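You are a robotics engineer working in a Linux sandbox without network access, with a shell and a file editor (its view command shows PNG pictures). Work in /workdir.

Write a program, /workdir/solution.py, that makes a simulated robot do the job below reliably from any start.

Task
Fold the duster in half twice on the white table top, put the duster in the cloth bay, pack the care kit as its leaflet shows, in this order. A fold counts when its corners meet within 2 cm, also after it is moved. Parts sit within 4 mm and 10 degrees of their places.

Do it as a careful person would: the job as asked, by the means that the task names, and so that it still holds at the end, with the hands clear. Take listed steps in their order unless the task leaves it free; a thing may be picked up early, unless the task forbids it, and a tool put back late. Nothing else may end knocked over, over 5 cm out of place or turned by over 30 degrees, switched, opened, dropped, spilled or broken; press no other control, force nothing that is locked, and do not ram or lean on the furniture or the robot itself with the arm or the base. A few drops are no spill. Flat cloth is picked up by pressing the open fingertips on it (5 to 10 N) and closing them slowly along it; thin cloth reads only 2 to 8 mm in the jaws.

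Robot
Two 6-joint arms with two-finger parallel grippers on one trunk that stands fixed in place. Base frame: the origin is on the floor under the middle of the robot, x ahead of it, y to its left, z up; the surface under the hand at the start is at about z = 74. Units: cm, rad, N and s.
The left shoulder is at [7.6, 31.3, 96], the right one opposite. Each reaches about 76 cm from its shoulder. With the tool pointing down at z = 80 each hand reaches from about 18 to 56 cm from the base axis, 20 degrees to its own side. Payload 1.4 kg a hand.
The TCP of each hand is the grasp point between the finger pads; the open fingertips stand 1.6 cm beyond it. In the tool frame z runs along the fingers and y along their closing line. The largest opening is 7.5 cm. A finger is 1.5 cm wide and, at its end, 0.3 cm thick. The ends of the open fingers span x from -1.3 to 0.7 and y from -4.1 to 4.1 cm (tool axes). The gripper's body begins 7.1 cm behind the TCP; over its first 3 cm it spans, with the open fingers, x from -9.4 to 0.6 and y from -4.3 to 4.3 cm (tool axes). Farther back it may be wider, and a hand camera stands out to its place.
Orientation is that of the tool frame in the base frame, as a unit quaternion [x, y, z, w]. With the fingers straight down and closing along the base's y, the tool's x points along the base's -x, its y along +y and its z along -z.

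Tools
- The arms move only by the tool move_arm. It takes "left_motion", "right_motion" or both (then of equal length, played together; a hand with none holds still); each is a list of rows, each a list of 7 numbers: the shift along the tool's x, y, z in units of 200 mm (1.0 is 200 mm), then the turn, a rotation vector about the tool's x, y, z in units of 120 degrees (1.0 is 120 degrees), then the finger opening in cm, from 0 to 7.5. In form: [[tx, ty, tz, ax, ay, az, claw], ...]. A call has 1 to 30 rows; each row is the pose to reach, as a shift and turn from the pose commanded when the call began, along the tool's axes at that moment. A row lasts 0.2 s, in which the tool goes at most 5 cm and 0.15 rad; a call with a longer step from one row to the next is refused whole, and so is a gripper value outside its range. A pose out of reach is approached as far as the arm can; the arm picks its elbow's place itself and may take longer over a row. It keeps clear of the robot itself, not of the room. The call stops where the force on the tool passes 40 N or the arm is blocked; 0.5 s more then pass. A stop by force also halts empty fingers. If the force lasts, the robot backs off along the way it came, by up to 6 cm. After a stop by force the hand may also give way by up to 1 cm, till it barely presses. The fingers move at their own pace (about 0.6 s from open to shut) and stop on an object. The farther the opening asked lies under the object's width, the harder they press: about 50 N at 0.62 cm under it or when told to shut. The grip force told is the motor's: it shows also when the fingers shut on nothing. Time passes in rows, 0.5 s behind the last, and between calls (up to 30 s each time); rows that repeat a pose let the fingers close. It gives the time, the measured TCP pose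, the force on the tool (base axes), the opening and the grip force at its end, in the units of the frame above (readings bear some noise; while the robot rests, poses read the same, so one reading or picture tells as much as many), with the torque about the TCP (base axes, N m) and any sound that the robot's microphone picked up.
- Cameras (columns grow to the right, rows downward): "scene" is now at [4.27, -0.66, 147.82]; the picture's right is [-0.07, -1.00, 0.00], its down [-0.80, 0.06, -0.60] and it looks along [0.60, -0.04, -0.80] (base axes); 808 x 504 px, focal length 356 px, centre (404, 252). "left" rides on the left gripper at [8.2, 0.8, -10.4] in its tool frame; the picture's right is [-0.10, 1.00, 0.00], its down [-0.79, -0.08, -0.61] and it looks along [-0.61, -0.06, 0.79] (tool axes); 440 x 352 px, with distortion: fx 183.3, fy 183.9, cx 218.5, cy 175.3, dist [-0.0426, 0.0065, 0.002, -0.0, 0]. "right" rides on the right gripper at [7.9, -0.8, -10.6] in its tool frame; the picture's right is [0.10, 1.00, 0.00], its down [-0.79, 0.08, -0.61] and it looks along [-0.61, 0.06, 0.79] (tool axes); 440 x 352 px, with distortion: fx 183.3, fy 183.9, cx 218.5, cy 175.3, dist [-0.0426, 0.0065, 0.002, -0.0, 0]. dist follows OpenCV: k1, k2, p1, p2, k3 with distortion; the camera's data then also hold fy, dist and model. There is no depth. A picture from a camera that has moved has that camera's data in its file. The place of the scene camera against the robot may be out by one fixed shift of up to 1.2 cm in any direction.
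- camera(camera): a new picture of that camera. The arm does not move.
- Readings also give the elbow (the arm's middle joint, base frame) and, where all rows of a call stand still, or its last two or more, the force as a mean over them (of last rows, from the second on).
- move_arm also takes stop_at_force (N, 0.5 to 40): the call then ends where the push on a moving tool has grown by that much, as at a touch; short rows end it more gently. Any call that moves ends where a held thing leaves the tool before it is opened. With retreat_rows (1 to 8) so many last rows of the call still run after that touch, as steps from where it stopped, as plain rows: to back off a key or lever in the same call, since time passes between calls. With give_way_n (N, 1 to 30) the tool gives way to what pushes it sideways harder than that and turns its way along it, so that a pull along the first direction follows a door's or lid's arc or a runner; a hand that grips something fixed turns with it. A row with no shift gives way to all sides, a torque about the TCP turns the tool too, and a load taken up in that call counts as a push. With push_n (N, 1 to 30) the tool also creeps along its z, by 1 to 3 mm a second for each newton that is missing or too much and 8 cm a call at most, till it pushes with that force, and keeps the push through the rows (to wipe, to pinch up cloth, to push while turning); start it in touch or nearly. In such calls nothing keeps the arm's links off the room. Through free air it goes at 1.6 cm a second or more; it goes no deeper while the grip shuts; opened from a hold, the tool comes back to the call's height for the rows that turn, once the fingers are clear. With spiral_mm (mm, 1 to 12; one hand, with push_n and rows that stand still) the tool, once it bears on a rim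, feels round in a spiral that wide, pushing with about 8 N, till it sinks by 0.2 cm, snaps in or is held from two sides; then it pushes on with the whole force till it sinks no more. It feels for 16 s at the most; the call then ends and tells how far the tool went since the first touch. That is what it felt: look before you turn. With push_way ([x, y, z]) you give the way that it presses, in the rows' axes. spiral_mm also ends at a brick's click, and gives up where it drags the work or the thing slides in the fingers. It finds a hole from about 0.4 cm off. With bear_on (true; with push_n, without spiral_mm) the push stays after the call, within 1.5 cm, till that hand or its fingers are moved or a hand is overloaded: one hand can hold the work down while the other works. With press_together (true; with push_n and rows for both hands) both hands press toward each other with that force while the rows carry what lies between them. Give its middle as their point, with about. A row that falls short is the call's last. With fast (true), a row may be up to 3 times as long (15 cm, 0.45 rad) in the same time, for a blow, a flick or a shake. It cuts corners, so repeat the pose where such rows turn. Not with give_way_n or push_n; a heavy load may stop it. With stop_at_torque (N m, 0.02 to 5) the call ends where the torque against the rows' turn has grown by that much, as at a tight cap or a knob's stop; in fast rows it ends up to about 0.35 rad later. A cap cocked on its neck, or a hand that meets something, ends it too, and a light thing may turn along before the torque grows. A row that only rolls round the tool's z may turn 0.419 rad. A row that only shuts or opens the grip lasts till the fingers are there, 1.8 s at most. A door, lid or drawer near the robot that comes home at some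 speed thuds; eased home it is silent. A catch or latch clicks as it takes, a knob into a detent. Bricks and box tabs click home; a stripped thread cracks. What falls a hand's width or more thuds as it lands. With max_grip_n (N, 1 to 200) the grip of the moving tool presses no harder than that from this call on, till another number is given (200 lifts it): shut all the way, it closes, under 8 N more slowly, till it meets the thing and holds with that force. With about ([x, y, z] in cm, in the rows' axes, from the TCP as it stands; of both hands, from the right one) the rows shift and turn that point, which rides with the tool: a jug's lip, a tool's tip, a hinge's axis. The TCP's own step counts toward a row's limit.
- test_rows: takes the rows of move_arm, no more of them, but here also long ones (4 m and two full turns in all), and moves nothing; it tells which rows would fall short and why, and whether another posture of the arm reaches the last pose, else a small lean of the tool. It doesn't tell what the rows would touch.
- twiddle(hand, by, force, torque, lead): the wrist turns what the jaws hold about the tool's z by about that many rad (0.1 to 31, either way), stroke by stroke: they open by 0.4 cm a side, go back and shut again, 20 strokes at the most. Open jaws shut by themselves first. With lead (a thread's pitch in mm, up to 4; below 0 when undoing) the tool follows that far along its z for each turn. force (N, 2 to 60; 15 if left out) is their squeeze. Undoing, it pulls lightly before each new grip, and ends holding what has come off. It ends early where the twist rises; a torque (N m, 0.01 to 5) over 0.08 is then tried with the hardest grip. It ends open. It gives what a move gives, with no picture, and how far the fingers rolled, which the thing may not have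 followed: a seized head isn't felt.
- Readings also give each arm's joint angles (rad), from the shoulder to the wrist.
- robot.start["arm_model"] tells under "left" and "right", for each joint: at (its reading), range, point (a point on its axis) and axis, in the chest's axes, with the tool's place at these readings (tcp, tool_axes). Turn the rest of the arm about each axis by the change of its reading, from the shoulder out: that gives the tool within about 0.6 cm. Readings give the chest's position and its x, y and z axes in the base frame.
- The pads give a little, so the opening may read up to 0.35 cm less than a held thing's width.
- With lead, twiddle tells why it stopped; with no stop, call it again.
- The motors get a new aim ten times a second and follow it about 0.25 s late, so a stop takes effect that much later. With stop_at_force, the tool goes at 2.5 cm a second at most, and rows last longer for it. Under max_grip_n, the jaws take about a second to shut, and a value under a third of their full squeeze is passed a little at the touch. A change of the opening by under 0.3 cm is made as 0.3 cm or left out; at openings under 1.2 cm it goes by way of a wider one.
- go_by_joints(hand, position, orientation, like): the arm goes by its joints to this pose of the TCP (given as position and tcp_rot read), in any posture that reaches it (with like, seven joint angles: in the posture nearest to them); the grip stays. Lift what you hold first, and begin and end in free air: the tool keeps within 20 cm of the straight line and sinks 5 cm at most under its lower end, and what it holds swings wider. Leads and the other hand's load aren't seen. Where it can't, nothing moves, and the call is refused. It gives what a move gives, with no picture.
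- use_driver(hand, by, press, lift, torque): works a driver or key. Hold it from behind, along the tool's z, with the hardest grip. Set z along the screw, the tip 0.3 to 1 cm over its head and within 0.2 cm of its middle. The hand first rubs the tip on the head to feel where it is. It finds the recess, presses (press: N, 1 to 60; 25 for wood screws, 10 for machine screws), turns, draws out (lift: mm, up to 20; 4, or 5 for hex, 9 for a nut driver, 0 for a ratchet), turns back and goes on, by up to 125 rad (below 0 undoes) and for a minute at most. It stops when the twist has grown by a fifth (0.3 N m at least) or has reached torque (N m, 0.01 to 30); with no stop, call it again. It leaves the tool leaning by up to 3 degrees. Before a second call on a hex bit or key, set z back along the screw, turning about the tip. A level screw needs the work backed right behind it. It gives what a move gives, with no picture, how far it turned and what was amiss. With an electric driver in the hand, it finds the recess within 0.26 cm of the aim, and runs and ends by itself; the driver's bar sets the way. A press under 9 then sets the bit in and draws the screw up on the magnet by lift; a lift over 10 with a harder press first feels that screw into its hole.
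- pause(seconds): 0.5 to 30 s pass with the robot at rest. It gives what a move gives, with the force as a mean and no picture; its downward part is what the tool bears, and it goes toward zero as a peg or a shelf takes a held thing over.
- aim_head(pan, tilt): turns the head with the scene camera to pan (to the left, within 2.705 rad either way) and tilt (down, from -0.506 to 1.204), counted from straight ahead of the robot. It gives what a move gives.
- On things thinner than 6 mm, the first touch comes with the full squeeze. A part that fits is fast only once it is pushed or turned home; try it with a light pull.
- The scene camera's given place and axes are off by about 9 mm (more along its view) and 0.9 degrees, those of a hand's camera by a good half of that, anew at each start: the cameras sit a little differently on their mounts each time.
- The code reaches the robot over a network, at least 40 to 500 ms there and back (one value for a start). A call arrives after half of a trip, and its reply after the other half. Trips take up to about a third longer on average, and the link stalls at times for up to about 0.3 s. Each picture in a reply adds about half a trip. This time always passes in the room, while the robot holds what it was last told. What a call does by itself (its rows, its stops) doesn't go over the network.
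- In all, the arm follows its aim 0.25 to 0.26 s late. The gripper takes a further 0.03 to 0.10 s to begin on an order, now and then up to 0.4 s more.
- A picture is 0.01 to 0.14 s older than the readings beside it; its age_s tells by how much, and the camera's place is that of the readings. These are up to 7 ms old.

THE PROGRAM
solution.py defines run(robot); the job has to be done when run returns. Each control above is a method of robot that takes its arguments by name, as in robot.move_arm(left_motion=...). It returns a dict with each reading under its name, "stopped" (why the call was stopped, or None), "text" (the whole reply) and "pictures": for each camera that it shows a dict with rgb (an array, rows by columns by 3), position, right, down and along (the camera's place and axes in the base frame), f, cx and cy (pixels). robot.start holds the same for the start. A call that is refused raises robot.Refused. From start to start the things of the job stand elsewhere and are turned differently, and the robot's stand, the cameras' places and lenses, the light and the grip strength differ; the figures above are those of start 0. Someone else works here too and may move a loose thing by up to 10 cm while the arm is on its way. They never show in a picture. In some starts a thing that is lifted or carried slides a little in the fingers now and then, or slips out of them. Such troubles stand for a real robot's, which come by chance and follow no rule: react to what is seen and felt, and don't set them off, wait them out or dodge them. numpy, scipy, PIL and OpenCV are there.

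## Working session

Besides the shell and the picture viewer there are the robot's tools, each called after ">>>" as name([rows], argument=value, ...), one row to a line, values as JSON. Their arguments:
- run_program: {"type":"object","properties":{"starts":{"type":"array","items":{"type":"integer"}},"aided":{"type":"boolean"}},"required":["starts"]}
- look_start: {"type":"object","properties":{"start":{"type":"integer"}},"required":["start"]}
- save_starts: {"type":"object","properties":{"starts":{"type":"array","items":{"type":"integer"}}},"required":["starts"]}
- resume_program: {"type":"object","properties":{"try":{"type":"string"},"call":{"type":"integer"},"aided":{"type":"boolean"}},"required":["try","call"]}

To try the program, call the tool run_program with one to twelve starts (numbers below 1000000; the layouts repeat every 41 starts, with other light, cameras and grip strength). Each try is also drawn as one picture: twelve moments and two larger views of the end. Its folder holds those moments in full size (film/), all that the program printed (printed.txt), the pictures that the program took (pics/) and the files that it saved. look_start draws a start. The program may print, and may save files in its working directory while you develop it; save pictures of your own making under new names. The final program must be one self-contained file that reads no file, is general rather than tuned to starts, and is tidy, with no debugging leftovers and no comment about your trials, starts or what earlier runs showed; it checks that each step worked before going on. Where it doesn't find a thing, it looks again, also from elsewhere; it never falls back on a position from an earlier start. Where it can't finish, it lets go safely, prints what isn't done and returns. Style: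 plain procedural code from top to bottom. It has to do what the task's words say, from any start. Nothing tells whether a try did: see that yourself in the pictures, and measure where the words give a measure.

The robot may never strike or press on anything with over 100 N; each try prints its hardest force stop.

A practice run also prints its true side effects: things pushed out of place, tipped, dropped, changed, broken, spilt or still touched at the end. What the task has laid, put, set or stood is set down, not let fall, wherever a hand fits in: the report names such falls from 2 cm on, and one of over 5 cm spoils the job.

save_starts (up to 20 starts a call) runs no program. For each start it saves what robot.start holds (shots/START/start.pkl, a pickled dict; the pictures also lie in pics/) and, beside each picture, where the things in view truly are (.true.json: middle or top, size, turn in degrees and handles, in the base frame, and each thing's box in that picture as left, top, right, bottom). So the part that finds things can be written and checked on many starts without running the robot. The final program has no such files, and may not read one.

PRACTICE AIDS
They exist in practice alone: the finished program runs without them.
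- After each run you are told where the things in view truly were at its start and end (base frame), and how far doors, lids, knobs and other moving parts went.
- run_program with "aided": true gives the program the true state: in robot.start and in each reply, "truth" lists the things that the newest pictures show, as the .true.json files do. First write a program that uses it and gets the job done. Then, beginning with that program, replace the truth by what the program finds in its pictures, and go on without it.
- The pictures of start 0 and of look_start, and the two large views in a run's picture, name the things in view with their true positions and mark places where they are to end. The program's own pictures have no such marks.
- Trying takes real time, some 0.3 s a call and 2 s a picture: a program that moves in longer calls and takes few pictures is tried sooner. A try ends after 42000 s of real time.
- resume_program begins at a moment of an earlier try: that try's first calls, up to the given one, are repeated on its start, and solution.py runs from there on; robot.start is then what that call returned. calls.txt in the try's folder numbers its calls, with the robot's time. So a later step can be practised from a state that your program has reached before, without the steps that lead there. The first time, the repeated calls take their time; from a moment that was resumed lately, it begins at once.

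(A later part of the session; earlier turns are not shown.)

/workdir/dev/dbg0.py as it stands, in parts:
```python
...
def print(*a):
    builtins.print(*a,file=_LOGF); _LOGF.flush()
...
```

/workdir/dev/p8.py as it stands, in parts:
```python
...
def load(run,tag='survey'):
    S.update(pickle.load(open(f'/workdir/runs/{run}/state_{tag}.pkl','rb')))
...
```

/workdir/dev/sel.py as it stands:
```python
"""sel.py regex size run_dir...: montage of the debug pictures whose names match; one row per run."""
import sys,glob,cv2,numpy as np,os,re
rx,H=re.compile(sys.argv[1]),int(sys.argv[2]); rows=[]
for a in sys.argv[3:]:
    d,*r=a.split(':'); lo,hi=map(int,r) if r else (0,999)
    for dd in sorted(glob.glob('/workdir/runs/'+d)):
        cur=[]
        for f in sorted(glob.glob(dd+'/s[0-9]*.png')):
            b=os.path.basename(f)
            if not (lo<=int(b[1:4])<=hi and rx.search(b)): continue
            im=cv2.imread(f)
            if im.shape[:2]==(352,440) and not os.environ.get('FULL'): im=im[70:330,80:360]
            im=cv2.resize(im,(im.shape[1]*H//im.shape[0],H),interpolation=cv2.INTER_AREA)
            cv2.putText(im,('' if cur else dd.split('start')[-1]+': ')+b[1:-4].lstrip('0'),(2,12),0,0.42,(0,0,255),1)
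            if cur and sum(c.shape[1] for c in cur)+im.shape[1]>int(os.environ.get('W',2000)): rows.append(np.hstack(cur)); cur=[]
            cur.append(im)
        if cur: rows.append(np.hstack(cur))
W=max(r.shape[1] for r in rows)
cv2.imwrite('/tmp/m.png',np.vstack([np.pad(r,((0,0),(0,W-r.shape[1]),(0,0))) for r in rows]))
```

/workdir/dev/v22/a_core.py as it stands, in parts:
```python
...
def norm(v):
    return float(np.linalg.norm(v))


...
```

View /tmp/m1.png

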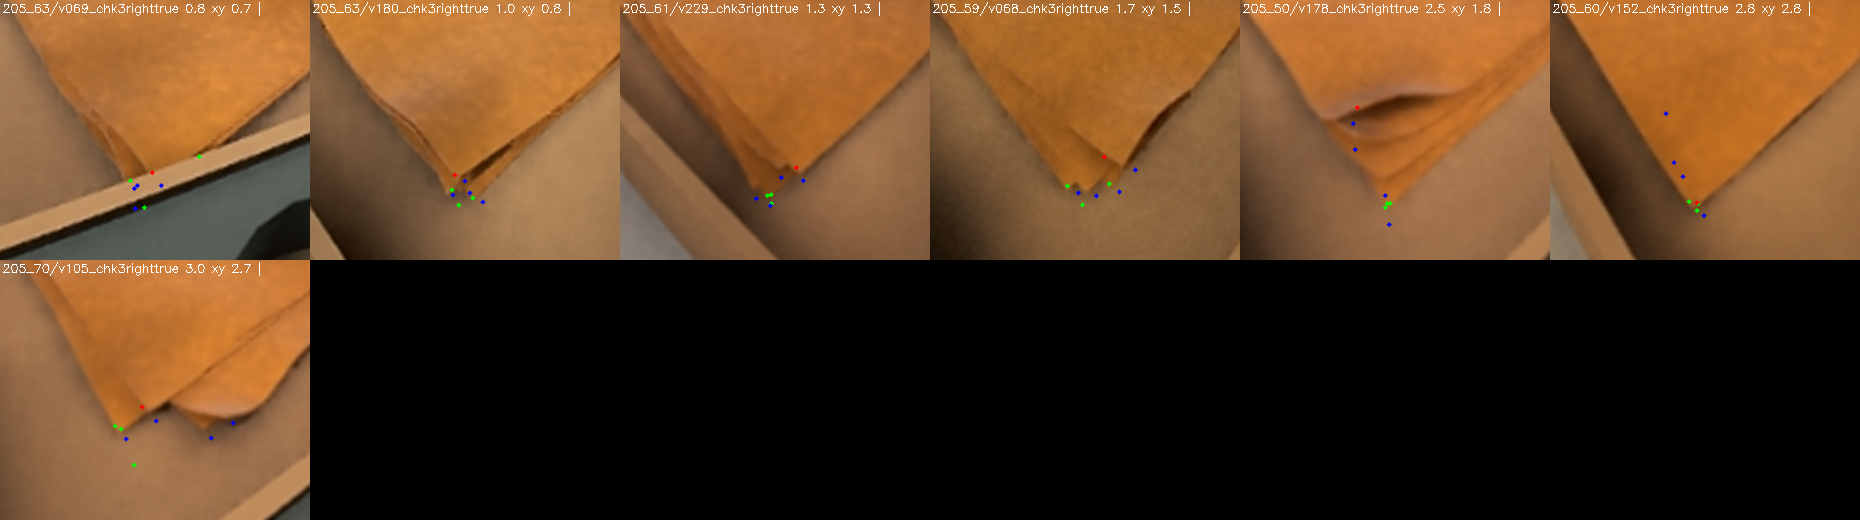

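```bash
cd /workdir/dev; python3 t36.py '205*/v*chk2*.pkl'; cp /tmp/m.png /tmp/m1.png; python3 t33.py '205*'; W=1900 python3 sel.py 'Tloop' 190 205_start58:30:330
```

```text
205_63/v060_chk2left     true 1.0 xy 1.0 | T-O 0.9 T-far 0.4 dia 1.1 fit 0.80
205_53/v151_chk2left     true 1.2 xy 1.2 | T-O 1.3 T-far 0.3 dia 1.4 fit 0.79
205_59/v059_chk2left     true 1.3 xy 0.9 | T-O 1.4 T-far 0.9 dia 1.4 fit 0.78
205_63/v171_chk2left     true 1.4 xy 1.2 | T-O 1.9 T-far 0.2 dia 1.9 fit 0.69
205_61/v220_chk2left     true 1.6 xy 1.6 | T-O 1.3 T-far 1.3 dia 1.3 fit 0.78
205_50/v169_chk2left     true 1.8 xy 0.6 | T-O 2.2 T-far 2.3 dia 2.2 fit 0.78
205_53/v092_chk2left     true 1.9 xy 1.4 | T-O 1.8 T-far 0.9 dia 1.8 fit 0.78
205_60/v143_chk2left     true 2.1 xy 2.0 | T-O 0.4 T-far 2.4 dia 0.9 fit 0.76
205_50/v066_chk2left     true 2.2 xy 2.2 | T-O 1.9 T-far 1.7 dia 2.1 fit 0.71
205_66/v158_chk2left     true 2.4 xy 1.1 | T-O 3.5 T-far 2.4 dia 3.7 fit 0.80
205_70/v096_chk2left     true 2.6 xy 2.5 | T-O 2.1 T-far 1.1 dia 2.1 fit 0.74
205_48/v063_chk2left     true 4.1 xy 4.1 | T-O 2.7 T-far 3.4 dia 2.7 fit 0.71
205_69/v076_chk2left     true 6.6 xy 5.8 | T-O 7.1 T-far 5.2 dia 7.1 fit 0.75
205_61/v102_chk2left     true 14.5 xy 14.4 | T-O 1.6 T-far 1.2 dia 1.6 fit 0.81
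205_start48  509.2  n1 t-b [-0.4 -0.4] z 1.0 0.0 K [ 2.4 11.1] gap 0.23 ready top [1.1 1.  1.2] bot [ 0.3 -0.1  0.3] flap [ 1.1 -2. ] [ 1.6 -2.8] 4.2
205_start50  578.8  n1 t-b [-0.3  0. ] z -0.3 -0.7 K [ 2.3 11.4] gap 0.21 ready top [-0.4  1.4  2.9] bot [0.  1.1 1. ] flap [ 0.5 -4.3] [ 2.3 -3.6] 2.2
205_start50 1350.4  n1 t-b [0.7 0.3] z 0.0 0.0 K [ 2.3 10.8] gap 0.18 ready top [ 1.6 -0.2  0.6] bot [0.9 0.6 0.1] flap [ 2.9 -3.3] [ 2.2 -3. ] 1.8
205_start53  770.4  n1 t-b [0.9 1.4] z 0.0 0.0 K [2.7 9.7] gap 0.23 ready top [ 1.9 -0.4  0.4] bot [0.5 0.7 0.2] flap [ 3.2 -3.2] [ 1.3 -2.8] 1.9
205_start53 1268.3  n1 t-b [0.  0.1] z 0.7 0.2 K [ 2.5 10.1] gap 0.23 ready top [ 1.1 -0.2  1.1] bot [ 1.  -0.2  1. ] flap [ 2.7 -3.6] [ 3.1 -2.9] 1.2
205_start59  448.4  n1 t-b [-0.2  0.5] z 0.7 0.0 K [ 2.2 11. ] gap 0.19 ready top [ 0.3 -0.1  1. ] bot [0.4 0.4 0.4] flap [ 3.  -4.3] [ 2.8 -3.3] 1.3
205_start60 1692.5  n2 t-b [0.3 0. ] z 0.6 0.5 K [ 3.4 10.4] gap 0.21 ready top [0.9 0.9 1.9] bot [ 0.  -0.6  1.6] flap [ 1.4 -3. ] [ 2.3 -3.3] 2.1
205_start61  808.9  n1 t-b [ 0.9 -0.5] z 1.4 -0.2 K [ 3.5 10.7] gap 0.12 ready top [2.9 3.3 0.9] bot [ 0.6 -0.8  0.1] flap [2.2 1.6] [ 2.9 -3.5] 14.5
205_start61 1760.7  n1 t-b [0.6 0. ] z -0.2 -0.4 K [ 3.8 11. ] gap 0.20 ready top [1.1 1.1 1.3] bot [0.3 0.2 1.2] flap [ 2.2 -3.4] [ 2.4 -3.9] 1.6
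205_start63  538.5  n1 t-b [-0.6  0. ] z 0.6 0.4 K [ 2.1 10.9] gap 0.20 ready top [0.7 1.4 2. ] bot [0.5 0.2 1.2] flap [ 1.9 -3.8] [ 3.2 -3.6] 1.0
205_start63 1643.7  n1 t-b [-0.3  0.1] z 1.0 0.3 K [ 2.  10.7] gap 0.22 ready top [ 0.8 -0.5  1.3] bot [0.6 0.4 0.5] flap [ 3.8 -3.7] [ 3.  -2.8] 1.4
205_start66 1736.3  n1 t-b [ 1.8 -0.9] z 0.8 -0.5 K [ 1.3 10.5] gap 0.21 ready top [3.2 0.  1.9] bot [ 1.1 -0.7  0.1] flap [ 2.5 -1.5] [ 1.3 -2. ] 2.4
205_start69  656.8  n1 t-b [-0.1 -0.2] z 1.3 0.0 K [ 2.5 11. ] gap 0.20 ready top [ 0.6 -1.   1.2] bot [ 0.7 -0.1  0.1] flap [ 2.5 -4.4] [1.1 1. ] 6.6
205_start70  812.6  n1 t-b [-0.3  0.9] z 0.6 0.0 K [ 2.9 10.6] gap 0.23 ready top [ 0.5 -0.2  1.1] bot [0.9 0.5 0.1] flap [ 2.7 -3.9] [ 2.7 -2.3] 2.6
```

View /tmp/m1.png

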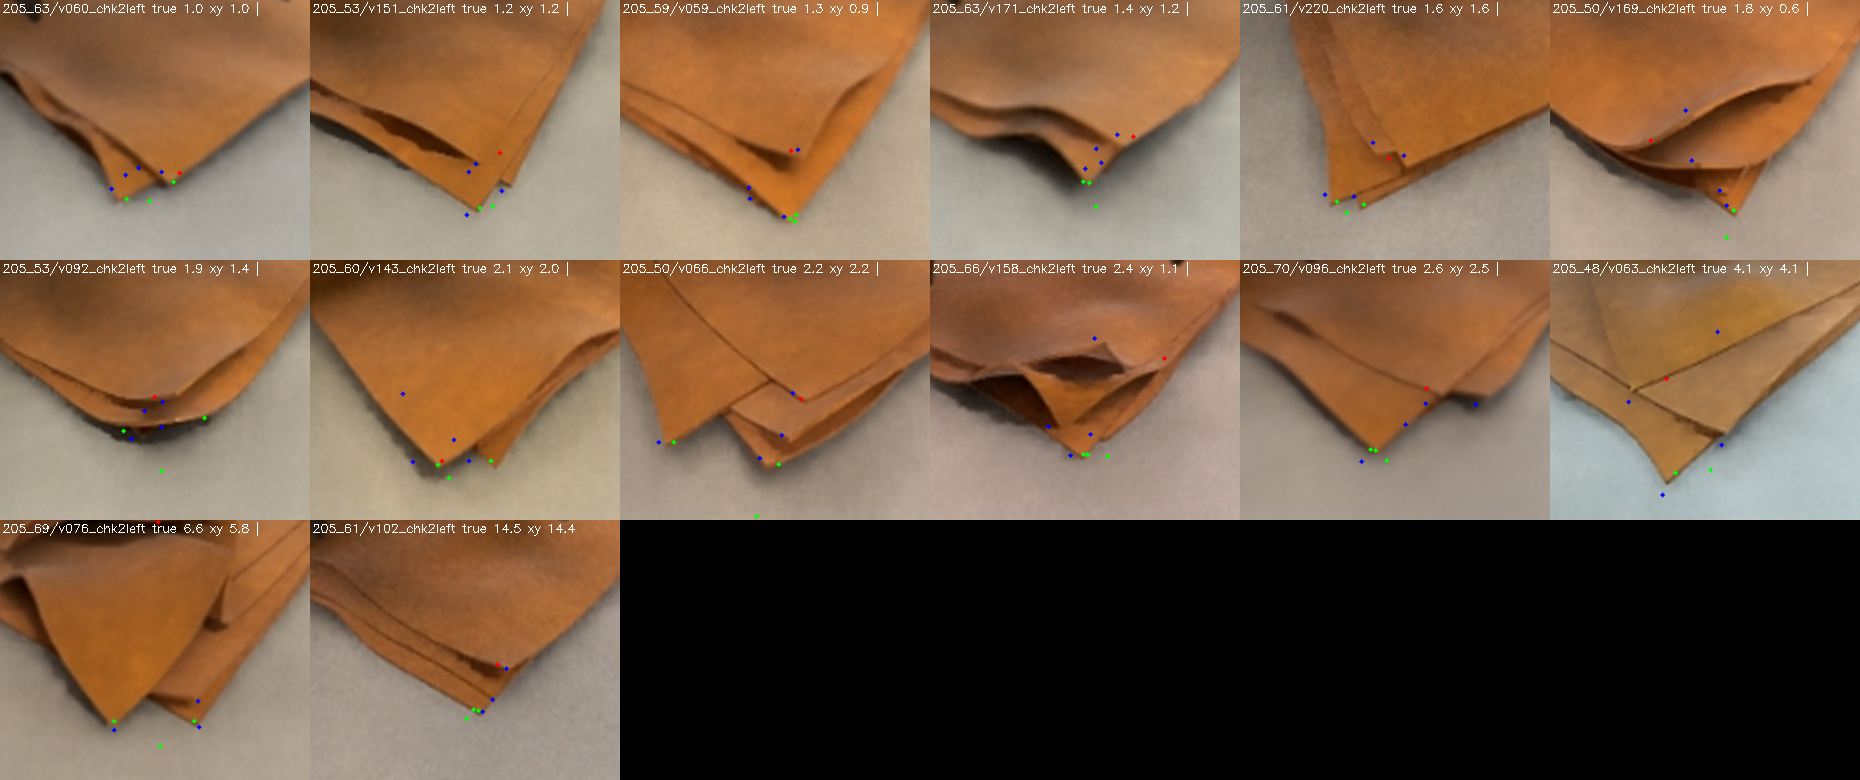

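View /tmp/m.png

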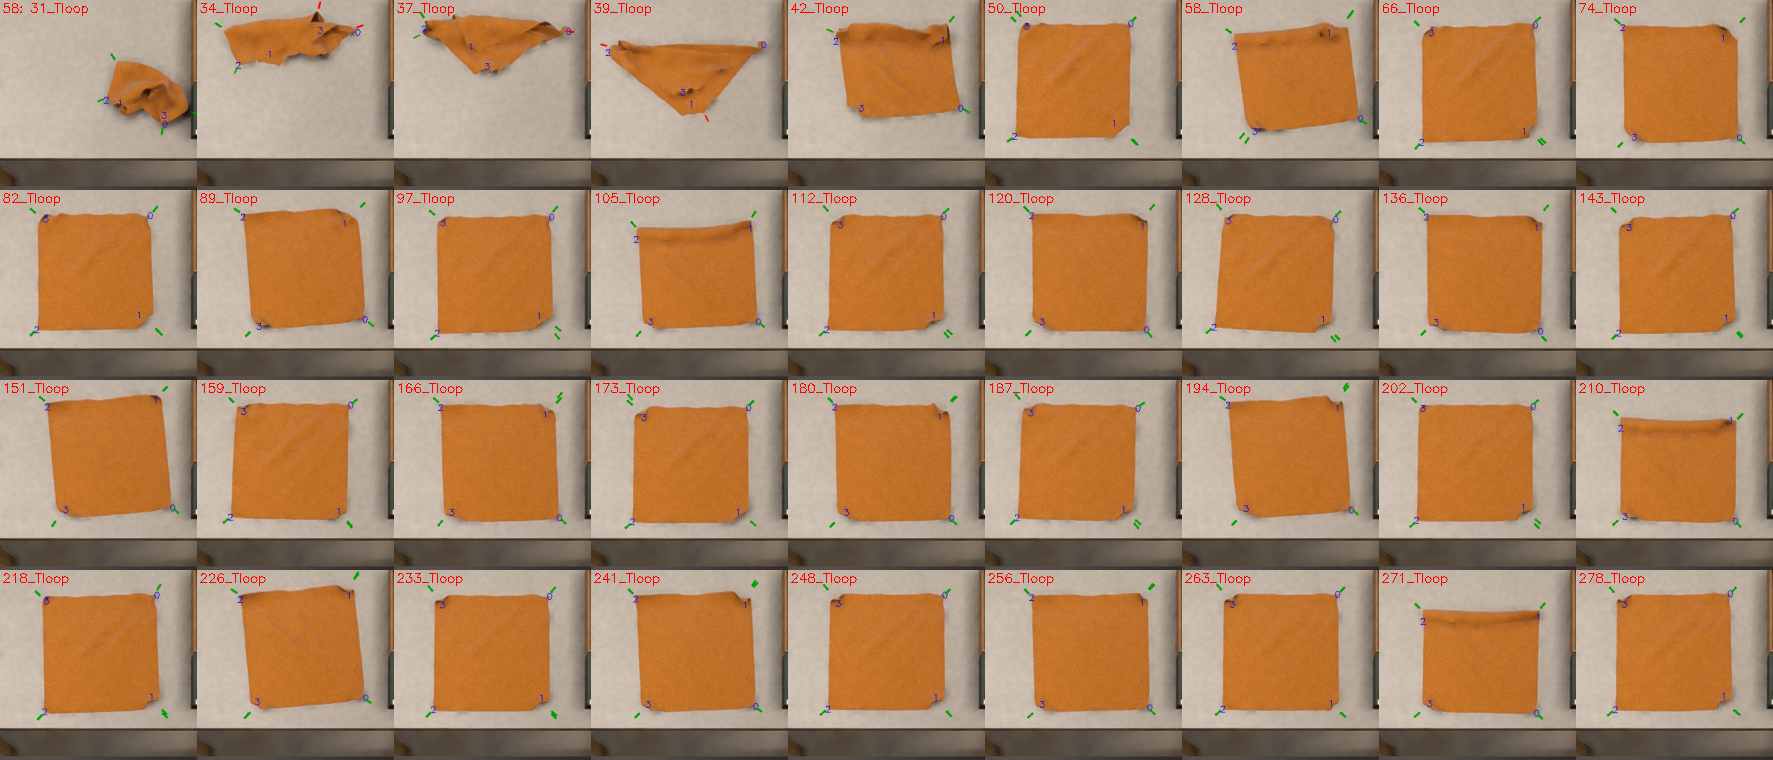

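```bash
cd /workdir/dev; grep -n "def patted" -A8 dbg*.py; awk '$1>1000 && $1<1290' ../runs/205_start58/log.txt | grep -v "bear" | cut -c1-230
```

```text
dbg4.py:49:def patted(tag, corners):
dbg4.py-50-    return
dbg4.py-51-    for hand in corners:
dbg4.py-52-        keep(look(hand), 'pat' + tag + hand)
dbg4.py-53-        print('   pat', tag, hand, tip_of(hand) - at(corners[hand]['tip'], 74), S['last'][hand + '_ft_force'],
dbg4.py-54-              tr() and [(np.array(c) + at(gauge() - corners[hand]['tip'], -74)).round(1).tolist() for c in tr()[0] if norm(c[:2] - corners[hand]['tip']) < 9])
dbg4.py-55-
dbg4.py-56-def samples3(tag):
dbg4.py-57-    for hand in SIDE: keep(look(hand), 'sq' + tag + hand)
1011.1 top 42 loop ([[38.5, -13.9, 74.1], [55.7, -9.4, 74.2], [55.3, 17.7, 75.3], [38.4, 11.2, 74.1]], 0.72, 78.0) area 624 [17.8, 27.1, 18.1, 25.1, 35.8, 26.9]
1011.1 top 43 edge ([[38.5, -13.9, 74.1], [55.7, -9.4, 74.2], [55.3, 17.7, 75.3], [38.4, 11.2, 74.1]], 0.72, 78.0) area 624 [17.8, 27.1, 18.1, 25.1, 35.8, 26.9]
1011.1 EDGE False
1013.0 MARK edge43
1019.3 corner left 0.55 [34.66 14.53] [0. 0.] 0.00 (3, array([ 3.7, -3.2])) 
1019.3 corner right 0.80 [ 38.36 -13.53] [-0.3  0.1] 0.00 (0, array([ 0.4, -0.3])) 
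1035.8    pinch left [36.85  8.64] open 5.2 down [-0.01  0.12 -0.1 ] got [ 2.31  0.02 -0.06] gap 0.21 (3, [-0.4, 1.4, 1.2])
1035.8    pinch right [ 39.25 -11.76] open 5.2 down [-0.04 -0.02  0.  ] got [2.2  0.47 0.03] gap 0.21 (0, [0.1, -1.5, -0.2])
1035.8    edge 28.17 span 20.55 False 0.21 0.21
1039.5 taut at 20.3 0.21 0.21
1048.5 corner left 0.64 [57.5  19.47] [2.  1.9] -0.03 (3, array([-0.4, -2. ])) BLUNT
1048.5 corner right 0.56 [57.5  -9.33] [1.9 2. ] -0.16 (0, array([0.3, 0.6])) BLUNT
1048.5 SMOOTH ([[59.8, -6.9, 75.1], [34.6, -3.0, 74.1], [31.3, 22.4, 74.1], [59.2, 19.2, 75.7]], 0.97, 75.7)
1053.9    pat levels {'left': np.float64(0.5409457876897505), 'right': np.float64(0.7480236012622328)} [[-0.1, 0.5, -0.5], [-2.3, -0.5, 0.1]]
1058.3 corner left 0.66 [59.5  21.37] [0.1 0. ] 0.03 (3, array([-0.5, -2. ])) 
1058.3 corner right 0.74 [59.4  -7.33] [1.1 0.9] 0.16 (0, array([-0.9, -0.4])) 
1071.8 top 50 loop ([[59.8, -7.1, 74.6], [34.6, -3.0, 74.1], [31.3, 22.4, 74.1], [59.2, 19.2, 75.7]], 0.97, 75.7) area 804 [25.5, 25.6, 28.1, 26.3, 41.0, 33.2]
1071.8 top 51 edge ([[59.8, -7.1, 74.6], [34.6, -3.0, 74.1], [31.3, 22.4, 74.1], [59.2, 19.2, 75.7]], 0.97, 75.7) area 804 [25.5, 25.6, 28.1, 26.3, 41.0, 33.2]
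1071.8 EDGE False
1074.3 MARK edge51
1081.3 corner left 0.78 [31.58 22.15] [-0.5 -0.1] 0.06 (2, array([0.2, 0.5])) 
1081.3 corner right 0.66 [31.19 -6.69] [-0.2  0.3] -0.01 (1, array([3.6, 3.5])) BLUNT
1097.0    pinch left [32.4  20.48] open 5.2 down [-0.04  0.08 -0.06] got [ 2.04 -0.02 -0.01] gap 0.21 (2, [0.1, 2.0, -0.0])
1097.0    pinch right [32.43 -1.61] open 5.2 down [ 0.05 -0.1   0.01] got [2.05 0.21 0.06] gap 0.21 (1, [-0.1, -0.3, -0.2])
1097.0    edge 28.44 span 22.30 False 0.21 0.21
1100.3 taut at 21.8 0.21 0.21
1109.4 corner left 0.66 [57.48 19.23] [-1. -2.] 0.16 (2, array([-1.3, -0.3])) 
1109.4 corner right 0.61 [57.48 -9.57] [ 2. -2.] 0.11 (1, array([-1.1,  4.4])) 
1109.4 SMOOTH ([[35.9, -15.4, 74.2], [58.4, -7.3, 74.1], [55.2, 16.8, 74.3], [32.6, 11.1, 74.1]], 0.83, 77.2)
1115.0    pat levels {'left': np.float64(0.26013632132720943), 'right': np.float64(0.5541542969798883)} [[-1.2, 0.2, -0.1], [-0.1, -0.2, 1.8]]
1119.4 corner left 0.60 [56.48 17.23] [ 0.3 -0.5] -0.05 (2, array([-1.6,  0.2])) 
1119.4 corner right 0.60 [ 59.48 -11.57] [ 0.2 -0.5] -0.05 (1, array([-1.6,  4.8])) 
1132.5 top 58 loop ([[35.8, -15.4, 74.2], [57.5, -7.4, 74.1], [54.1, 16.6, 74.2], [32.7, 11.3, 74.1]], 0.84, 76.6) area 701 [23.1, 24.2, 22.0, 26.9, 36.9, 31.1]
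1132.5 top 59 edge ([[35.8, -15.4, 74.2], [57.5, -7.4, 74.1], [54.1, 16.6, 74.2], [32.7, 11.3, 74.1]], 0.84, 76.6) area 701 [23.1, 24.2, 22.0, 26.9, 36.9, 31.1]
1132.5 EDGE False
1134.4 MARK edge59
1140.7 corner left 0.66 [32.89 13.54] [-0.8  0.1] 0.01 (3, array([ 0.6, -2.2])) BLUNT
1140.7 corner right 0.75 [ 36.05 -14.73] [-0.6  0.1] -0.06 (0, array([ 0.3, -0.6])) 
1157.2    pinch left [33.62 12.28] open 5.2 down [-0.05  0.11 -0.08] got [ 2.04  0.18 -0.06] gap 0.17 (3, [0.1, -1.7, 0.3])
1157.2    pinch right [ 36.71 -13.01] open 5.2 down [-0.06 -0.15 -0.02] got [2.06 0.3  0.02] gap 0.21 (0, [0.0, -1.6, 0.1])
1157.2    edge 28.47 span 26.09 False 0.17 0.21
1160.7 taut at 25.9 0.17 0.21
1169.7 corner left 0.56 [57.49 19.49] [0.9 0. ] 0.08 (3, array([-1. , -2.9])) BLUNT
1169.7 corner right 0.72 [57.49 -9.31] [2.  0.3] -0.03 (0, array([-0.3, -0.6])) 
1169.7 SMOOTH ([[59.2, -9.8, 75.1], [32.6, -6.9, 74.1], [29.8, 19.0, 74.1], [57.4, 16.4, 75.6]], 0.97, 75.6)
1175.1    pat levels {'left': np.float64(0.6756828733581983), 'right': np.float64(0.6310784030055885)} [[0.5, 0.1, 1.0], [-1.9, -0.8, 0.5]]
1179.4 corner left 0.56 [58.39 19.49] [ 0.1 -0.1] 0.00 (3, array([-1. , -2.6])) BLUNT
1179.4 corner right 0.71 [59.49 -9.01] [1.3 0.2] 0.08 (0, array([-1.4, -0.8])) 
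1193.1 top 66 loop ([[59.5, -9.8, 75.0], [32.6, -6.9, 74.1], [29.8, 19.0, 74.1], [57.5, 16.6, 75.7]], 0.97, 75.7) area 823 [27.1, 26.1, 27.8, 26.5, 41.4, 34.3]
1193.1 top 67 edge ([[59.5, -9.8, 75.0], [32.6, -6.9, 74.1], [29.8, 19.0, 74.1], [57.5, 16.6, 75.7]], 0.97, 75.7) area 823 [27.1, 26.1, 27.8, 26.5, 41.4, 34.3]
1193.1 EDGE False
1195.3 MARK edge67
1201.9 corner left 0.82 [30.08 18.89] [-0.3  0. ] 0.00 (2, array([-0. ,  0.2])) 
1201.9 corner right 0.66 [31.02 -9.83] [-0.4 -0.1] 0.01 (1, array([1.9, 3.2])) BLUNT
1218.6    pinch left [31.18 17.39] open 5.2 down [-0.02  0.06 -0.08] got [ 2.1  -0.12 -0.01] gap 0.21 (2, [-0.0, 1.6, -0.1])
1218.6    pinch right [31.93 -6.15] open 5.2 down [ 0.   -0.09  0.  ] got [2.18 0.21 0.05] gap 0.21 (1, [-0.1, 0.2, -0.2])
1218.6    edge 28.84 span 23.64 False 0.21 0.21
1221.9 taut at 23.3 0.21 0.21
1231.0 corner left 0.79 [57.4  19.54] [ 0.9 -1.3] 0.05 (2, array([ 0.1, -0.1])) 
1231.0 corner right 0.58 [57.4  -9.26] [ 0.5 -1.8] -0.08 (1, array([-1.8,  3.7])) BLUNT
1231.0 SMOOTH ([[31.0, -11.6, 74.4], [56.1, -7.5, 74.9], [58.4, 18.0, 75.8], [31.1, 15.1, 74.1]], 0.97, 75.9)
1236.4    pat levels {'left': np.float64(0.2815749549667288), 'right': np.float64(0.5262223530009322)} [[1.6, 0.6, 1.7], [-1.0, 0.3, 0.0]]
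1240.8 corner left 0.55 [58.3  18.24] [0. 0.] 0.00 (2, array([ 0.1, -0. ])) 
1240.8 corner right 0.55 [ 57.9  -11.06] [0. 0.] 0.00 (1, array([-1.8,  3.7])) BLUNT
1253.8 top 74 loop ([[31.0, -11.6, 74.4], [56.1, -7.5, 74.8], [58.8, 18.1, 75.2], [31.1, 15.1, 74.1]], 0.97, 75.9) area 823 [25.4, 25.7, 27.9, 26.7, 40.7, 33.7]
1253.8 top 75 edge ([[31.0, -11.6, 74.4], [56.1, -7.5, 74.8], [58.8, 18.1, 75.2], [31.1, 15.1, 74.1]], 0.97, 75.9) area 823 [25.4, 25.7, 27.9, 26.7, 40.7, 33.7]
1253.8 EDGE False
1256.0 MARK edge75
1262.6 corner left 0.57 [29.94 17.46] [0. 0.] 0.00 (3, array([ 1.1, -2.2])) BLUNT
1262.6 corner right 0.73 [ 30.43 -11.15] [0.1 0.1] 0.00 (0, array([ 0.4, -0.4])) 
1279.4    pinch left [31.41 13.35] open 5.2 down [-0.01  0.14 -0.05] got [ 1.69  0.12 -0.05] gap 0.17 (3, [-0.1, 1.0, 0.0])
1279.4    pinch right [31.91 -9.52] open 5.2 down [-0.02 -0.15 -0.02] got [1.77 0.15 0.03] gap 0.21 (0, [-0.0, -1.4, -0.2])
1279.4    edge 28.51 span 23.28 False 0.17 0.21
1282.7 taut at 23.2 0.17 0.21
```

```bash
cd /workdir/runs; grep -l "pat swept" */log.txt | head -20; grep -h -E "pat (swept|held|free)|LAID" 128_start*/log.txt | cut -c1-170 | head -50
```

```text
128_start14/log.txt
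129_start14/log.txt
131_start14/log.txt
133_start14/log.txt
134_start14/log.txt
135_start14/log.txt
138_start14/log.txt
139_start14/log.txt
143_start14/log.txt
149_start14/log.txt
 384.0 LAID (0.2 -1.3 0.0) (0.3 -0.3 0.0)
 392.2    pat swept left [-0.42 -0.95  0.71] [-0.7, 0.7, -0.3] [[0.5, 0.1, 0.4], [0.5, -1.2, 0.5]]
 392.2    pat swept right [-0.66  1.18  0.7 ] [0.0, 0.2, 0.2] [[-0.1, 1.4, 0.6], [0.2, 1.0, 0.4]]
 396.3    pat held left [-0.36 -0.88 -0.06] [-0.7, 0.4, 2.4] [[0.5, 0.1, 0.0], [0.6, -1.1, 0.1]]
 396.3    pat held right [-0.6   1.11 -0.11] [-0.7, -0.1, 1.9] [[-0.0, 1.5, 0.1], [0.2, 1.1, 0.0]]
 398.2    pat free left [-0.98 -1.03  3.83] [0.6, -0.3, -1.4] [[0.5, 0.1, 0.3], [0.5, -1.1, 0.4]]
 398.2    pat free right [-1.02  1.23  3.61] [0.1, -0.8, -0.5] [[-0.1, 1.4, 0.4], [0.2, 1.0, 0.3]]
```

```bash
cd /workdir/dev; cat > t38.py <<'E'
"""ear of each true corner (distance from the ideal square's corner) in the nearly open states"""
import sys,glob,pickle,re,numpy as np,cv2
for d in sorted(glob.glob('/workdir/runs/'+sys.argv[1])):
    T={int(m[2]):float(m[1]) for m in re.finditer(r'([\d.]+) top (\d+) loop',open(d+'/log.txt').read())}
    print(d[-13:])
    for f in sorted(glob.glob(d+'/o*.pkl')):
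        o,t,g=pickle.load(open(f,'rb'))
        if not t or t[1]<0.93: continue
        box=cv2.boxPoints(cv2.minAreaRect(np.float32(o))); C=np.array(t[0])+[*g,0]
        s=''
        for c in C:
            s+=' | %s %.1f z%.1f'%('far ' if c[0]>o[:,0].mean() else 'near',np.linalg.norm(box-c[:2],axis=1).min(),c[2]-74.1)
        print('  ',f[-7:-4],'%5d'%T.get(int(f[-7:-4]),0),s)
E
python3 t38.py '205_start58'; python3 t38.py '205_start50';  python3 t38.py '205_start48'
```

```text
s/205_start58
   050  1071  | far  0.2 z0.5 | near 5.5 z0.0 | near 0.4 z0.0 | far  2.8 z1.6
   066  1193  | far  0.8 z0.9 | near 4.2 z0.0 | near 0.2 z0.0 | far  3.7 z1.6
   074  1253  | near 0.8 z0.3 | far  5.2 z0.7 | far  0.6 z1.1 | near 2.9 z0.0
   082  1314  | far  1.0 z0.5 | near 5.2 z0.0 | near 0.3 z0.0 | far  2.6 z1.8
   089  1376  | near 0.6 z0.6 | far  5.9 z0.5 | far  1.1 z1.3 | near 2.1 z0.0
   097  1437  | far  1.0 z0.6 | near 5.3 z0.0 | near 0.2 z0.0 | far  2.7 z1.2
   112  1560  | far  0.6 z0.6 | near 4.4 z0.0 | near 0.2 z0.0 | far  4.4 z1.5
   120  1621  | near 0.3 z0.4 | far  3.5 z2.1 | far  0.7 z1.2 | near 3.6 z0.0
   128  1682  | far  1.0 z0.6 | near 4.1 z0.0 | near 0.3 z0.0 | far  3.4 z1.4
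   136  1742  | near 0.6 z1.0 | far  3.6 z1.7 | far  0.6 z1.1 | near 3.5 z0.0
   143  1805  | far  0.6 z0.5 | near 4.1 z0.0 | near 0.5 z0.0 | far  4.4 z1.3
   151  1866  | near 0.4 z0.4 | far  2.9 z2.3 | far  1.3 z1.6 | near 3.2 z0.0
   159  1926  | far  0.5 z0.5 | near 3.1 z0.0 | near 0.1 z0.0 | far  3.8 z1.3
   166  1989  | near 0.4 z0.3 | far  4.3 z0.7 | far  0.8 z1.3 | near 3.3 z0.0
   173  2050  | far  0.6 z0.6 | near 3.7 z0.0 | near 0.2 z0.0 | far  4.2 z1.1
   180  2113  | near 0.5 z0.0 | far  4.5 z0.9 | far  0.7 z1.1 | near 3.4 z0.0
   187  2174  | far  1.0 z0.6 | near 4.1 z0.0 | near 0.2 z0.0 | far  3.9 z1.2
   194  2237  | near 0.4 z0.5 | far  4.0 z1.4 | far  1.0 z1.2 | near 3.7 z0.0
   202  2294  | far  0.7 z0.6 | near 4.1 z0.0 | near 0.2 z0.0 | far  1.8 z1.1
   218  2416  | far  0.8 z0.8 | near 4.0 z0.0 | near 0.3 z0.0 | far  2.0 z1.7
   226  2477  | near 0.5 z0.5 | far  3.7 z1.6 | far  1.7 z1.7 | near 2.7 z0.0
   233  2541  | far  0.5 z0.3 | near 3.7 z0.0 | near 0.2 z0.0 | far  3.7 z1.5
   241  2601  | near 0.3 z0.6 | far  4.3 z1.3 | far  1.3 z1.5 | near 2.7 z0.0
   248  2664  | far  0.6 z0.5 | near 4.0 z0.0 | near 0.2 z0.0 | far  3.9 z1.4
   256  2726  | near 0.4 z0.4 | far  3.0 z1.4 | far  0.8 z1.1 | near 2.7 z0.0
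   263  2790  | far  0.6 z0.5 | near 2.6 z0.0 | near 0.1 z0.0 | far  3.9 z1.4
   278  2915  | far  0.4 z0.6 | near 4.1 z0.0 | near 0.5 z0.0 | far  3.7 z1.4
s/205_start50
   030   463  | far  1.1 z1.1 | far  1.3 z0.7 | near 0.4 z0.0 | near 0.7 z0.0
   088   932  | far  0.7 z0.3 | far  1.1 z0.0 | near 0.5 z0.9 | near 1.0 z0.9
   125  1167  | far  0.9 z0.5 | far  1.3 z0.0 | near 0.5 z0.3 | near 3.9 z1.8
   133  1234  | near 0.5 z0.5 | near 0.5 z0.5 | far  0.6 z0.7 | far  1.5 z0.0
   200  1820  | far  1.0 z0.5 | far  3.5 z1.6 | near 0.4 z0.0 | near 3.6 z0.0
   207  1887  | near 0.4 z0.0 | near 3.1 z0.0 | far  0.9 z0.5 | far  4.2 z1.4
   215  1955  | far  0.7 z0.4 | far  1.6 z1.2 | near 0.4 z0.0 | near 3.6 z0.0
   222  2028  | near 0.6 z0.9 | near 2.1 z0.0 | far  0.9 z0.4 | far  3.5 z1.7
   230  2094  | far  0.5 z0.6 | far  2.7 z0.8 | near 0.8 z0.1 | near 3.5 z0.0
   238  2161  | near 0.4 z0.0 | near 2.3 z0.0 | far  1.1 z0.5 | far  3.5 z1.2
   253  2301  | near 0.5 z0.0 | near 3.0 z0.0 | far  1.3 z0.5 | far  4.5 z1.0
   279  2534  | far  0.6 z0.5 | far  1.9 z0.7 | near 0.6 z0.6 | near 3.5 z0.0
   286  2606  | near 0.8 z0.0 | near 1.7 z0.1 | far  1.0 z0.4 | far  3.3 z1.8
   293  2679  | far  0.9 z0.4 | far  1.9 z1.2 | near 0.5 z0.2 | near 3.2 z0.0
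   301  2746  | near 0.7 z0.0 | near 0.9 z0.0 | far  1.5 z0.5 | far  3.0 z1.3
   311  2832  | far  1.0 z0.5 | far  3.0 z1.0 | near 0.9 z0.2 | near 3.1 z0.0
   327  2963  | far  0.5 z0.5 | far  1.2 z0.8 | near 0.3 z0.0 | near 3.2 z0.0
s/205_start48
   198  1747  | far  1.1 z0.7 | near 0.5 z0.2 | near 1.3 z0.6 | far  2.3 z0.0
   216  1875  | far  0.8 z0.4 | near 0.7 z0.0 | near 0.3 z0.2 | far  1.3 z0.0
   226  1942  | near 0.3 z0.6 | far  2.2 z1.9 | far  0.9 z1.3 | near 1.0 z0.8
   262  2201  | near 0.5 z0.7 | far  4.4 z1.3 | far  1.0 z0.7 | near 1.8 z1.6
   271  2273  | far  1.1 z0.9 | near 4.3 z0.0 | near 0.5 z0.1 | far  3.4 z0.0
   279  2328  | near 0.3 z0.8 | far  4.1 z1.5 | far  0.8 z0.9 | near 2.3 z1.2
   286  2384  | far  1.2 z1.1 | near 3.7 z0.0 | near 0.4 z0.0 | far  2.4 z0.0
   294  2439  | near 0.5 z0.6 | far  4.1 z1.2 | far  1.1 z1.4 | near 2.0 z1.4
   302  2495  | far  1.3 z0.9 | near 3.9 z0.0 | near 0.4 z0.0 | far  3.3 z0.0
   310  2554  | near 0.5 z0.8 | far  3.9 z1.4 | far  1.1 z1.0 | near 2.5 z1.1
   318  2609  | far  1.2 z0.7 | near 3.8 z0.0 | near 0.5 z0.0 | far  1.5 z0.0
   326  2660  | near 0.5 z0.6 | far  3.7 z1.4 | far  1.0 z0.9 | near 1.2 z1.0
   336  2731  | far  1.1 z0.4 | near 3.8 z0.0 | near 0.4 z0.0 | far  1.9 z0.0
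   344  2786  | near 0.5 z0.7 | far  3.3 z1.4 | far  1.0 z1.2 | near 1.4 z1.1
   354  2849  | far  1.0 z0.5 | near 3.6 z0.0 | near 0.3 z0.0 | far  1.3 z0.0
   362  2903  | near 0.5 z0.7 | far  3.5 z1.3 | far  0.9 z1.2 | near 1.1 z1.1
   372  2970  | far  0.8 z1.1 | near 3.7 z0.0 | near 0.5 z0.4 | far  1.3 z0.0
```

```bash
cd /workdir/dev; cat > t39.py <<'E'
"""first folds: what the far end was like"""
import sys,glob,re,numpy as np,cv2
np.set_printoptions(precision=1,suppress=True)
ims=[]
for d in sorted(glob.glob('/workdir/runs/'+sys.argv[1])):
    L=open(d+'/log.txt').read().splitlines()
    for i,l in enumerate(L):
        m=re.search(r'top (\d+) edge \((\[\[.*?\]\]), ([\d.]+)',l)
        if m: n,op,C0=int(m[1]),float(m[3]),np.array(eval(m[2])); k=n
        if re.search(r' corner (left|right) ',l) and 'n' in dir(): k+=1
        if ' FAR ' in l:
            ok=any(' DOWN ' in x for x in L[i:i+5])
            c=[re.search(r'corner \w+ ([\d.]+) \[.*?\] \[(.*?)\] \S+ \((\d), array\(\[(.*?)\]\)\) ?(\w*)',x) for x in L[i-2:i]]
            t=re.search(r'\((\[\[.*?\]\])',l); C=np.array(eval(t[1])) if t else None
            far=np.argsort(-C0[:,0])[:2]; far=far[np.argsort(-C0[far,1])]
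            res=next((x.split('FOLDED')[1] for x in L[i:i+25] if 'FOLDED' in x),'') if ok else 'ABORT'
            print(d[-2:],'%3d'%n,op,' '.join('%s%s'%(m[1],m[5][:1]) for m in c if m),l.split('FAR')[1].split('(')[0][:22],'true',C[far[0]]-[0,0,74],C[far[1]]-[0,0,74],res)
            if not ok:
                im=np.hstack([cv2.imread(glob.glob(d+'/s%03d_*'%j)[0])[:260,60:380] for j in (k-1,k)]); im=cv2.resize(im,None,fx=.59,fy=.59,interpolation=cv2.INTER_AREA); cv2.putText(im,'%s %d'%(d[-2:],n),(2,12),0,.45,(255,0,0),1); ims.append(im)
while len(ims)%5: ims.append(ims[0]*0)
cv2.imwrite('/tmp/m.png',np.vstack([np.hstack(ims[i:i+5]) for i in range(0,len(ims),5)]))
E
python3 t39.py '205*'
```

```text
48  28 0.75 0.82 0.76  [ 0.  28.7] 28.700000 true [43.7 14.1  0.1] [ 43.  -14.1   0.5]  (0.2 0.5 0.8) (0.3 -0.3 0.5) True
48  94 0.76 0.68 0.81  [ 0.3 27.5] 27.501636 true [42.8 14.8  0.1] [ 42.8 -13.9   1.6] ABORT
48 104 0.87 0.77 0.78  [-0.1 28.2] 28.200177 true [43.4 13.7  0.1] [ 42.8 -14.8   1.7]  (2.7 -0.7 0.0) (1.0 -0.4 1.0) False
48 139 0.75 0.65 0.55  False 0.0  true [40.4 13.8  0.1] [ 38.1 -15.5   0.1] ABORT
48 157 0.72 0.59 0.55  False 0.0  true [39.8 13.   0.1] [ 37.7 -15.2   0.1] ABORT
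48 207 0.89 0.80 0.69  [-0.1 28.7] 28.700174 true [42.7 15.1  1.3] [ 42.8 -13.2   1.3] ABORT
48 217 0.99 0.70 0.80  [ 0.1 28.7] 28.700174 true [42.9 14.4  0.1] [ 43.  -14.5   0.4] ABORT
48 227 0.97 0.75 0.66  [ 2.8 29.5] 29.632583 true [44.7 13.2  1.2] [ 42.3 -15.2   1.8] ABORT
48 237 0.85 0.60 0.72  [-2.2 28.1] 28.185989 true [40.2 16.3  0.1] [ 43.1 -12.3   1.1] ABORT
48 327 0.98 0.81 0.69  [ 1.8 30.1] 30.153772 true [42.8 14.5  1. ] [ 40.2 -13.9   1.7] ABORT
48 345 0.98 0.80 0.66  [ 1.7 30. ] 30.048128 true [42.8 14.7  1.2] [ 40.4 -13.7   1.8] ABORT
48 363 0.97 0.79 0.69  [ 2.3 29.6] 29.689223 true [42.9 14.8  1.1] [ 40.  -13.5   1.8] ABORT
50  31 0.98 0.80 0.81  [-0.3 28.5] 28.501578 true [41.7 14.2  1.1] [ 42.  -13.8   1.3]  (0.2 0.2 0.4) (-0.3 -0.6 0.5) True
50  89 0.97 0.77 0.75  [-0.6 29.5] 29.506101 true [43.  16.5  0.3] [ 44.4 -11.9   0.1]  (-0.2 -1.8 0.4) (-0.8 0.1 0.4) False
50 116 0.88 0.55 0.79  False 0.0  true [38.5 11.7  0.1] [ 42.9 -13.6   1. ] ABORT
50 134 1.0 0.78 0.81  [-0.9 29.7] 29.713633 true [42.  14.8  0.1] [ 42.9 -13.6   0.7]  (0.5 -1.0 0.3) (-0.3 0.0 0.2) True
50 302 0.99 0.74 0.64B  [ 0.5 29.7] 29.704208 true [42.2 14.4  0.6] [ 40.4 -12.8   1.6] ABORT
53  24 0.83 0.80 0.82  [-0.8 28.6] 28.611186 true [41.7 14.5  0.1] [ 42.4 -14.    0.3]  (2.6 -1.8 0.0) (0.3 -0.8 0.3) False
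53  57 0.99 0.81 0.82  [-0.4 28.9] 28.902768 true [41.8 15.   0.3] [ 42.3 -13.6   0.4]  (1.8 -1.0 0.0) (0.6 -0.9 0.5) True
53 116 0.96 0.78 0.80  [-0.3 28.9] 28.901557 true [41.1 15.4  1.3] [ 42.  -13.    0.7]  (0.4 -0.3 0.5) (0.6 -0.6 0.6) True
53 188 0.87 0.76 0.78  [ 1.4 29.6] 29.633089 true [43.7 12.3  0.8] [ 42.2 -16.3   0.5] ABORT
53 206 0.88 0.76 0.82  [-0.2 29.3] 29.300682 true [41.8 14.4  0.8] [ 42.1 -14.3   0.5]  (0.7 -0.2 0.2) (-0.7 0.4 1.0) False
53 233 0.81 0.77 0.62B  [-0.3 29.4] 29.401530 true [41.  15.2  0.8] [ 41.  -13.1   1.8] ABORT
53 243 0.86 0.74 0.82  [-0.8 29.1] 29.110994 true [41.6 14.6  0.7] [ 42.4 -13.8   0.4]  (0.2 0.6 0.2) (-0.8 0.3 0.8) False
59  24 0.92 0.81 0.76  [-0.3 28.8] 28.801562 true [47.5 14.6  0.1] [ 47.2 -14.1   0.2]  (0.6 -0.1 0.9) (0.0 0.4 0.6) True
60  51 0.82 0.77 0.59B  [ 0.  29.2] 29.200000 true [42.1 15.5  0.3] [ 40.8 -11.9   0.1] ABORT
60  70 0.88 0.80 0.64B  [ 0.  29.4] 29.4  true [44.1 15.7  0.7] [ 43.1 -12.1   0.2] ABORT
60  80 1.0 0.64 0.81  [-0.6 29.7] 29.706059 true [43.9 14.3  1.4] [ 44.3 -14.1   0.1] ABORT
60  90 0.89 0.80 0.67B  [-0.2 29.7] 29.700673 true [44.3 15.1  0.1] [ 43.7 -12.7   0.1] ABORT
60 107 0.91 0.81 0.76  [-0.1 29.9] 29.900167 true [44.3 15.4  0.7] [ 44.3 -12.8   0.1]  (0.2 -0.5 0.4) (-0.5 -0.7 0.4) True
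61  39 0.87 0.78 0.80  [-0.8 29.6] 29.610808 true [41.7 19.5  1.5] [43.2 -9.1  0.1]  (0.1 -0.7 0.0) (0.2 0.1 1.3) False
61  67 0.84 0.81 0.79  [-0.3 29.2] 29.201541 true [42.1 19.2  0.1] [42.1 -9.7  1.5]  (-0.3 -0.8 1.7) (0.2 -0.1 0.1) True
61 131 0.85 0.75 0.80  [-0.6 29.4] 29.406121 true [42.1 20.6  0.3] [42.9 -8.2  1.1]  (-0.2 -2.2 0.1) (0.0 -0.4 0.2) False
61 158 0.85 0.63B 0.81  [-0.4 29.1] 29.102749 true [40.4 16.7  0.1] [ 42.7 -10.3   0.1] ABORT
61 175 1.0 0.76 0.81  [-1.5 29.1] 29.138634 true [41.8 19.1  0.1] [43.  -9.4  0.1] ABORT
61 185 0.89 0.81 0.82  [ 0.1 29.7] 29.700168 true [42.5 19.5  0.7] [42.7 -9.8  0.6]  (0.0 -0.7 0.2) (-0.1 -0.1 0.7) True
63  25 0.97 0.76 0.81  [-0.1 29.4] 29.400170 true [42.  14.4  0.9] [ 42.9 -14.    0.1]  (0.0 0.5 0.2) (0.1 0.0 0.4) True
63  97 0.88 0.80 0.55  False 0.0  true [42.1 14.   1.1] [ 39.7 -14.8   1.9] ABORT
63 115 0.88 0.78 0.68  [ 2.3 29.2] 29.290442 true [42.2 13.7  0.8] [ 40.1 -15.2   1.7] ABORT
63 136 0.96 0.80 0.82  [ 0.  29.3] 29.3  true [42.2 14.8  0.9] [ 43.2 -13.9   0.3]  (0.4 0.0 0.7) (-0.3 0.2 0.3) True
66  64 0.99 0.77 0.68B  [ 1.8 29.6] 29.654679 true [43.1 12.9  0.8] [ 39.8 -13.7   0.1] ABORT
66  82 0.99 0.81 0.78  [ 0.3 29.6] 29.601520 true [41.3 15.1  0.7] [ 41.  -13.3   0.1]  (-5.8 -0.5 0.2) (-5.5 -0.8 1.2) False
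66 123 0.85 0.81 0.79  [ 0.7 29.4] 29.408332 true [41.7 14.1  0.9] [ 40.5 -14.2   1.3]  (-0.5 -2.1 1.2) (-0.2 -0.7 0.6) True
66 183 0.84 0.78 0.55  False 0.0  true [41.1 13.2  1.1] [ 37.8 -14.5   1.6] ABORT
66 193 0.91 0.67 0.72  [ 2.3 29.9] 29.988331 true [40.1 10.8  1.1] [ 38.3 -16.3   0.8] ABORT
66 203 0.85 0.78 0.55  False 0.0  true [40.7 12.9  0.2] [ 37.4 -14.4   1.5] ABORT
66 236 0.99 0.80 0.55  False 0.0  true [40.9 15.2  0.2] [ 37.8 -10.6   0.9] ABORT
66 252 0.94 0.78 0.55  False 0.0  true [40.1 14.   0.2] [ 35.9 -11.8   0.9] ABORT
66 279 0.86 0.77 0.55  False 0.0  true [40.6 12.9  1.2] [ 36.1 -14.3   2.2] ABORT
68  92 0.98 0.78 0.76  [ 0.2 29.2] 29.200684 true [41.9 15.7  0.3] [ 41.1 -12.8   1.3]  (-3.2 -4.3 1.4) (-0.1 -0.7 0.7) False
68 119 0.82 0.68 0.71  [ 3.3 29. ] 29.187154 true [41.2 11.7  0.8] [ 38.4 -17.1   0.6] ABORT
68 154 0.89 0.74 0.79  [-0.3 29. ] 29.001551 true [41.5 14.4  0.7] [ 41.2 -13.6   1.4]  (0.1 -0.4 0.0) (-0.4 0.8 1.2) False
69  21 0.96 0.71 0.80  [ 0.4 28.7] 28.702787 true [42.  14.9  0.1] [ 42.2 -13.1   0.3] ABORT
69  31 1.0 0.76 0.76  [ 2.4 29.9] 29.996166 true [44.2 12.9  1.3] [ 42.2 -16.2   0.8] ABORT
69  41 1.0 0.78 0.82  [ 0.  29.2] 29.200000 true [42.4 15.   0.1] [ 42.5 -13.7   0.5]  (0.2 -0.2 1.2) (-0.1 0.0 0.8) True
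69 178 0.95 0.55 0.80  False 0.0  true [38.3 11.7  0.1] [ 42.2 -13.5   0.7] ABORT
69 195 0.8 0.55 0.81  False 0.0  true [38.1 11.8  0.1] [ 42.4 -13.4   0.7] ABORT
70  33 0.97 0.80 0.72B  [-0.5 29.4] 29.404251 true [42.7 19.2  1. ] [42.3 -8.7  1.3] ABORT
70  51 0.88 0.77 0.70  [-1.9 29.9] 29.960307 true [43.2 20.7  0.6] [44.2 -7.7  1.3] ABORT
70  61 0.88 0.81 0.82  [-0.5 29.7] 29.704208 true [43.1 19.2  0.1] [43.3 -9.9  0.1]  (1.1 0.1 0.5) (0.9 0.9 0.9) True
```

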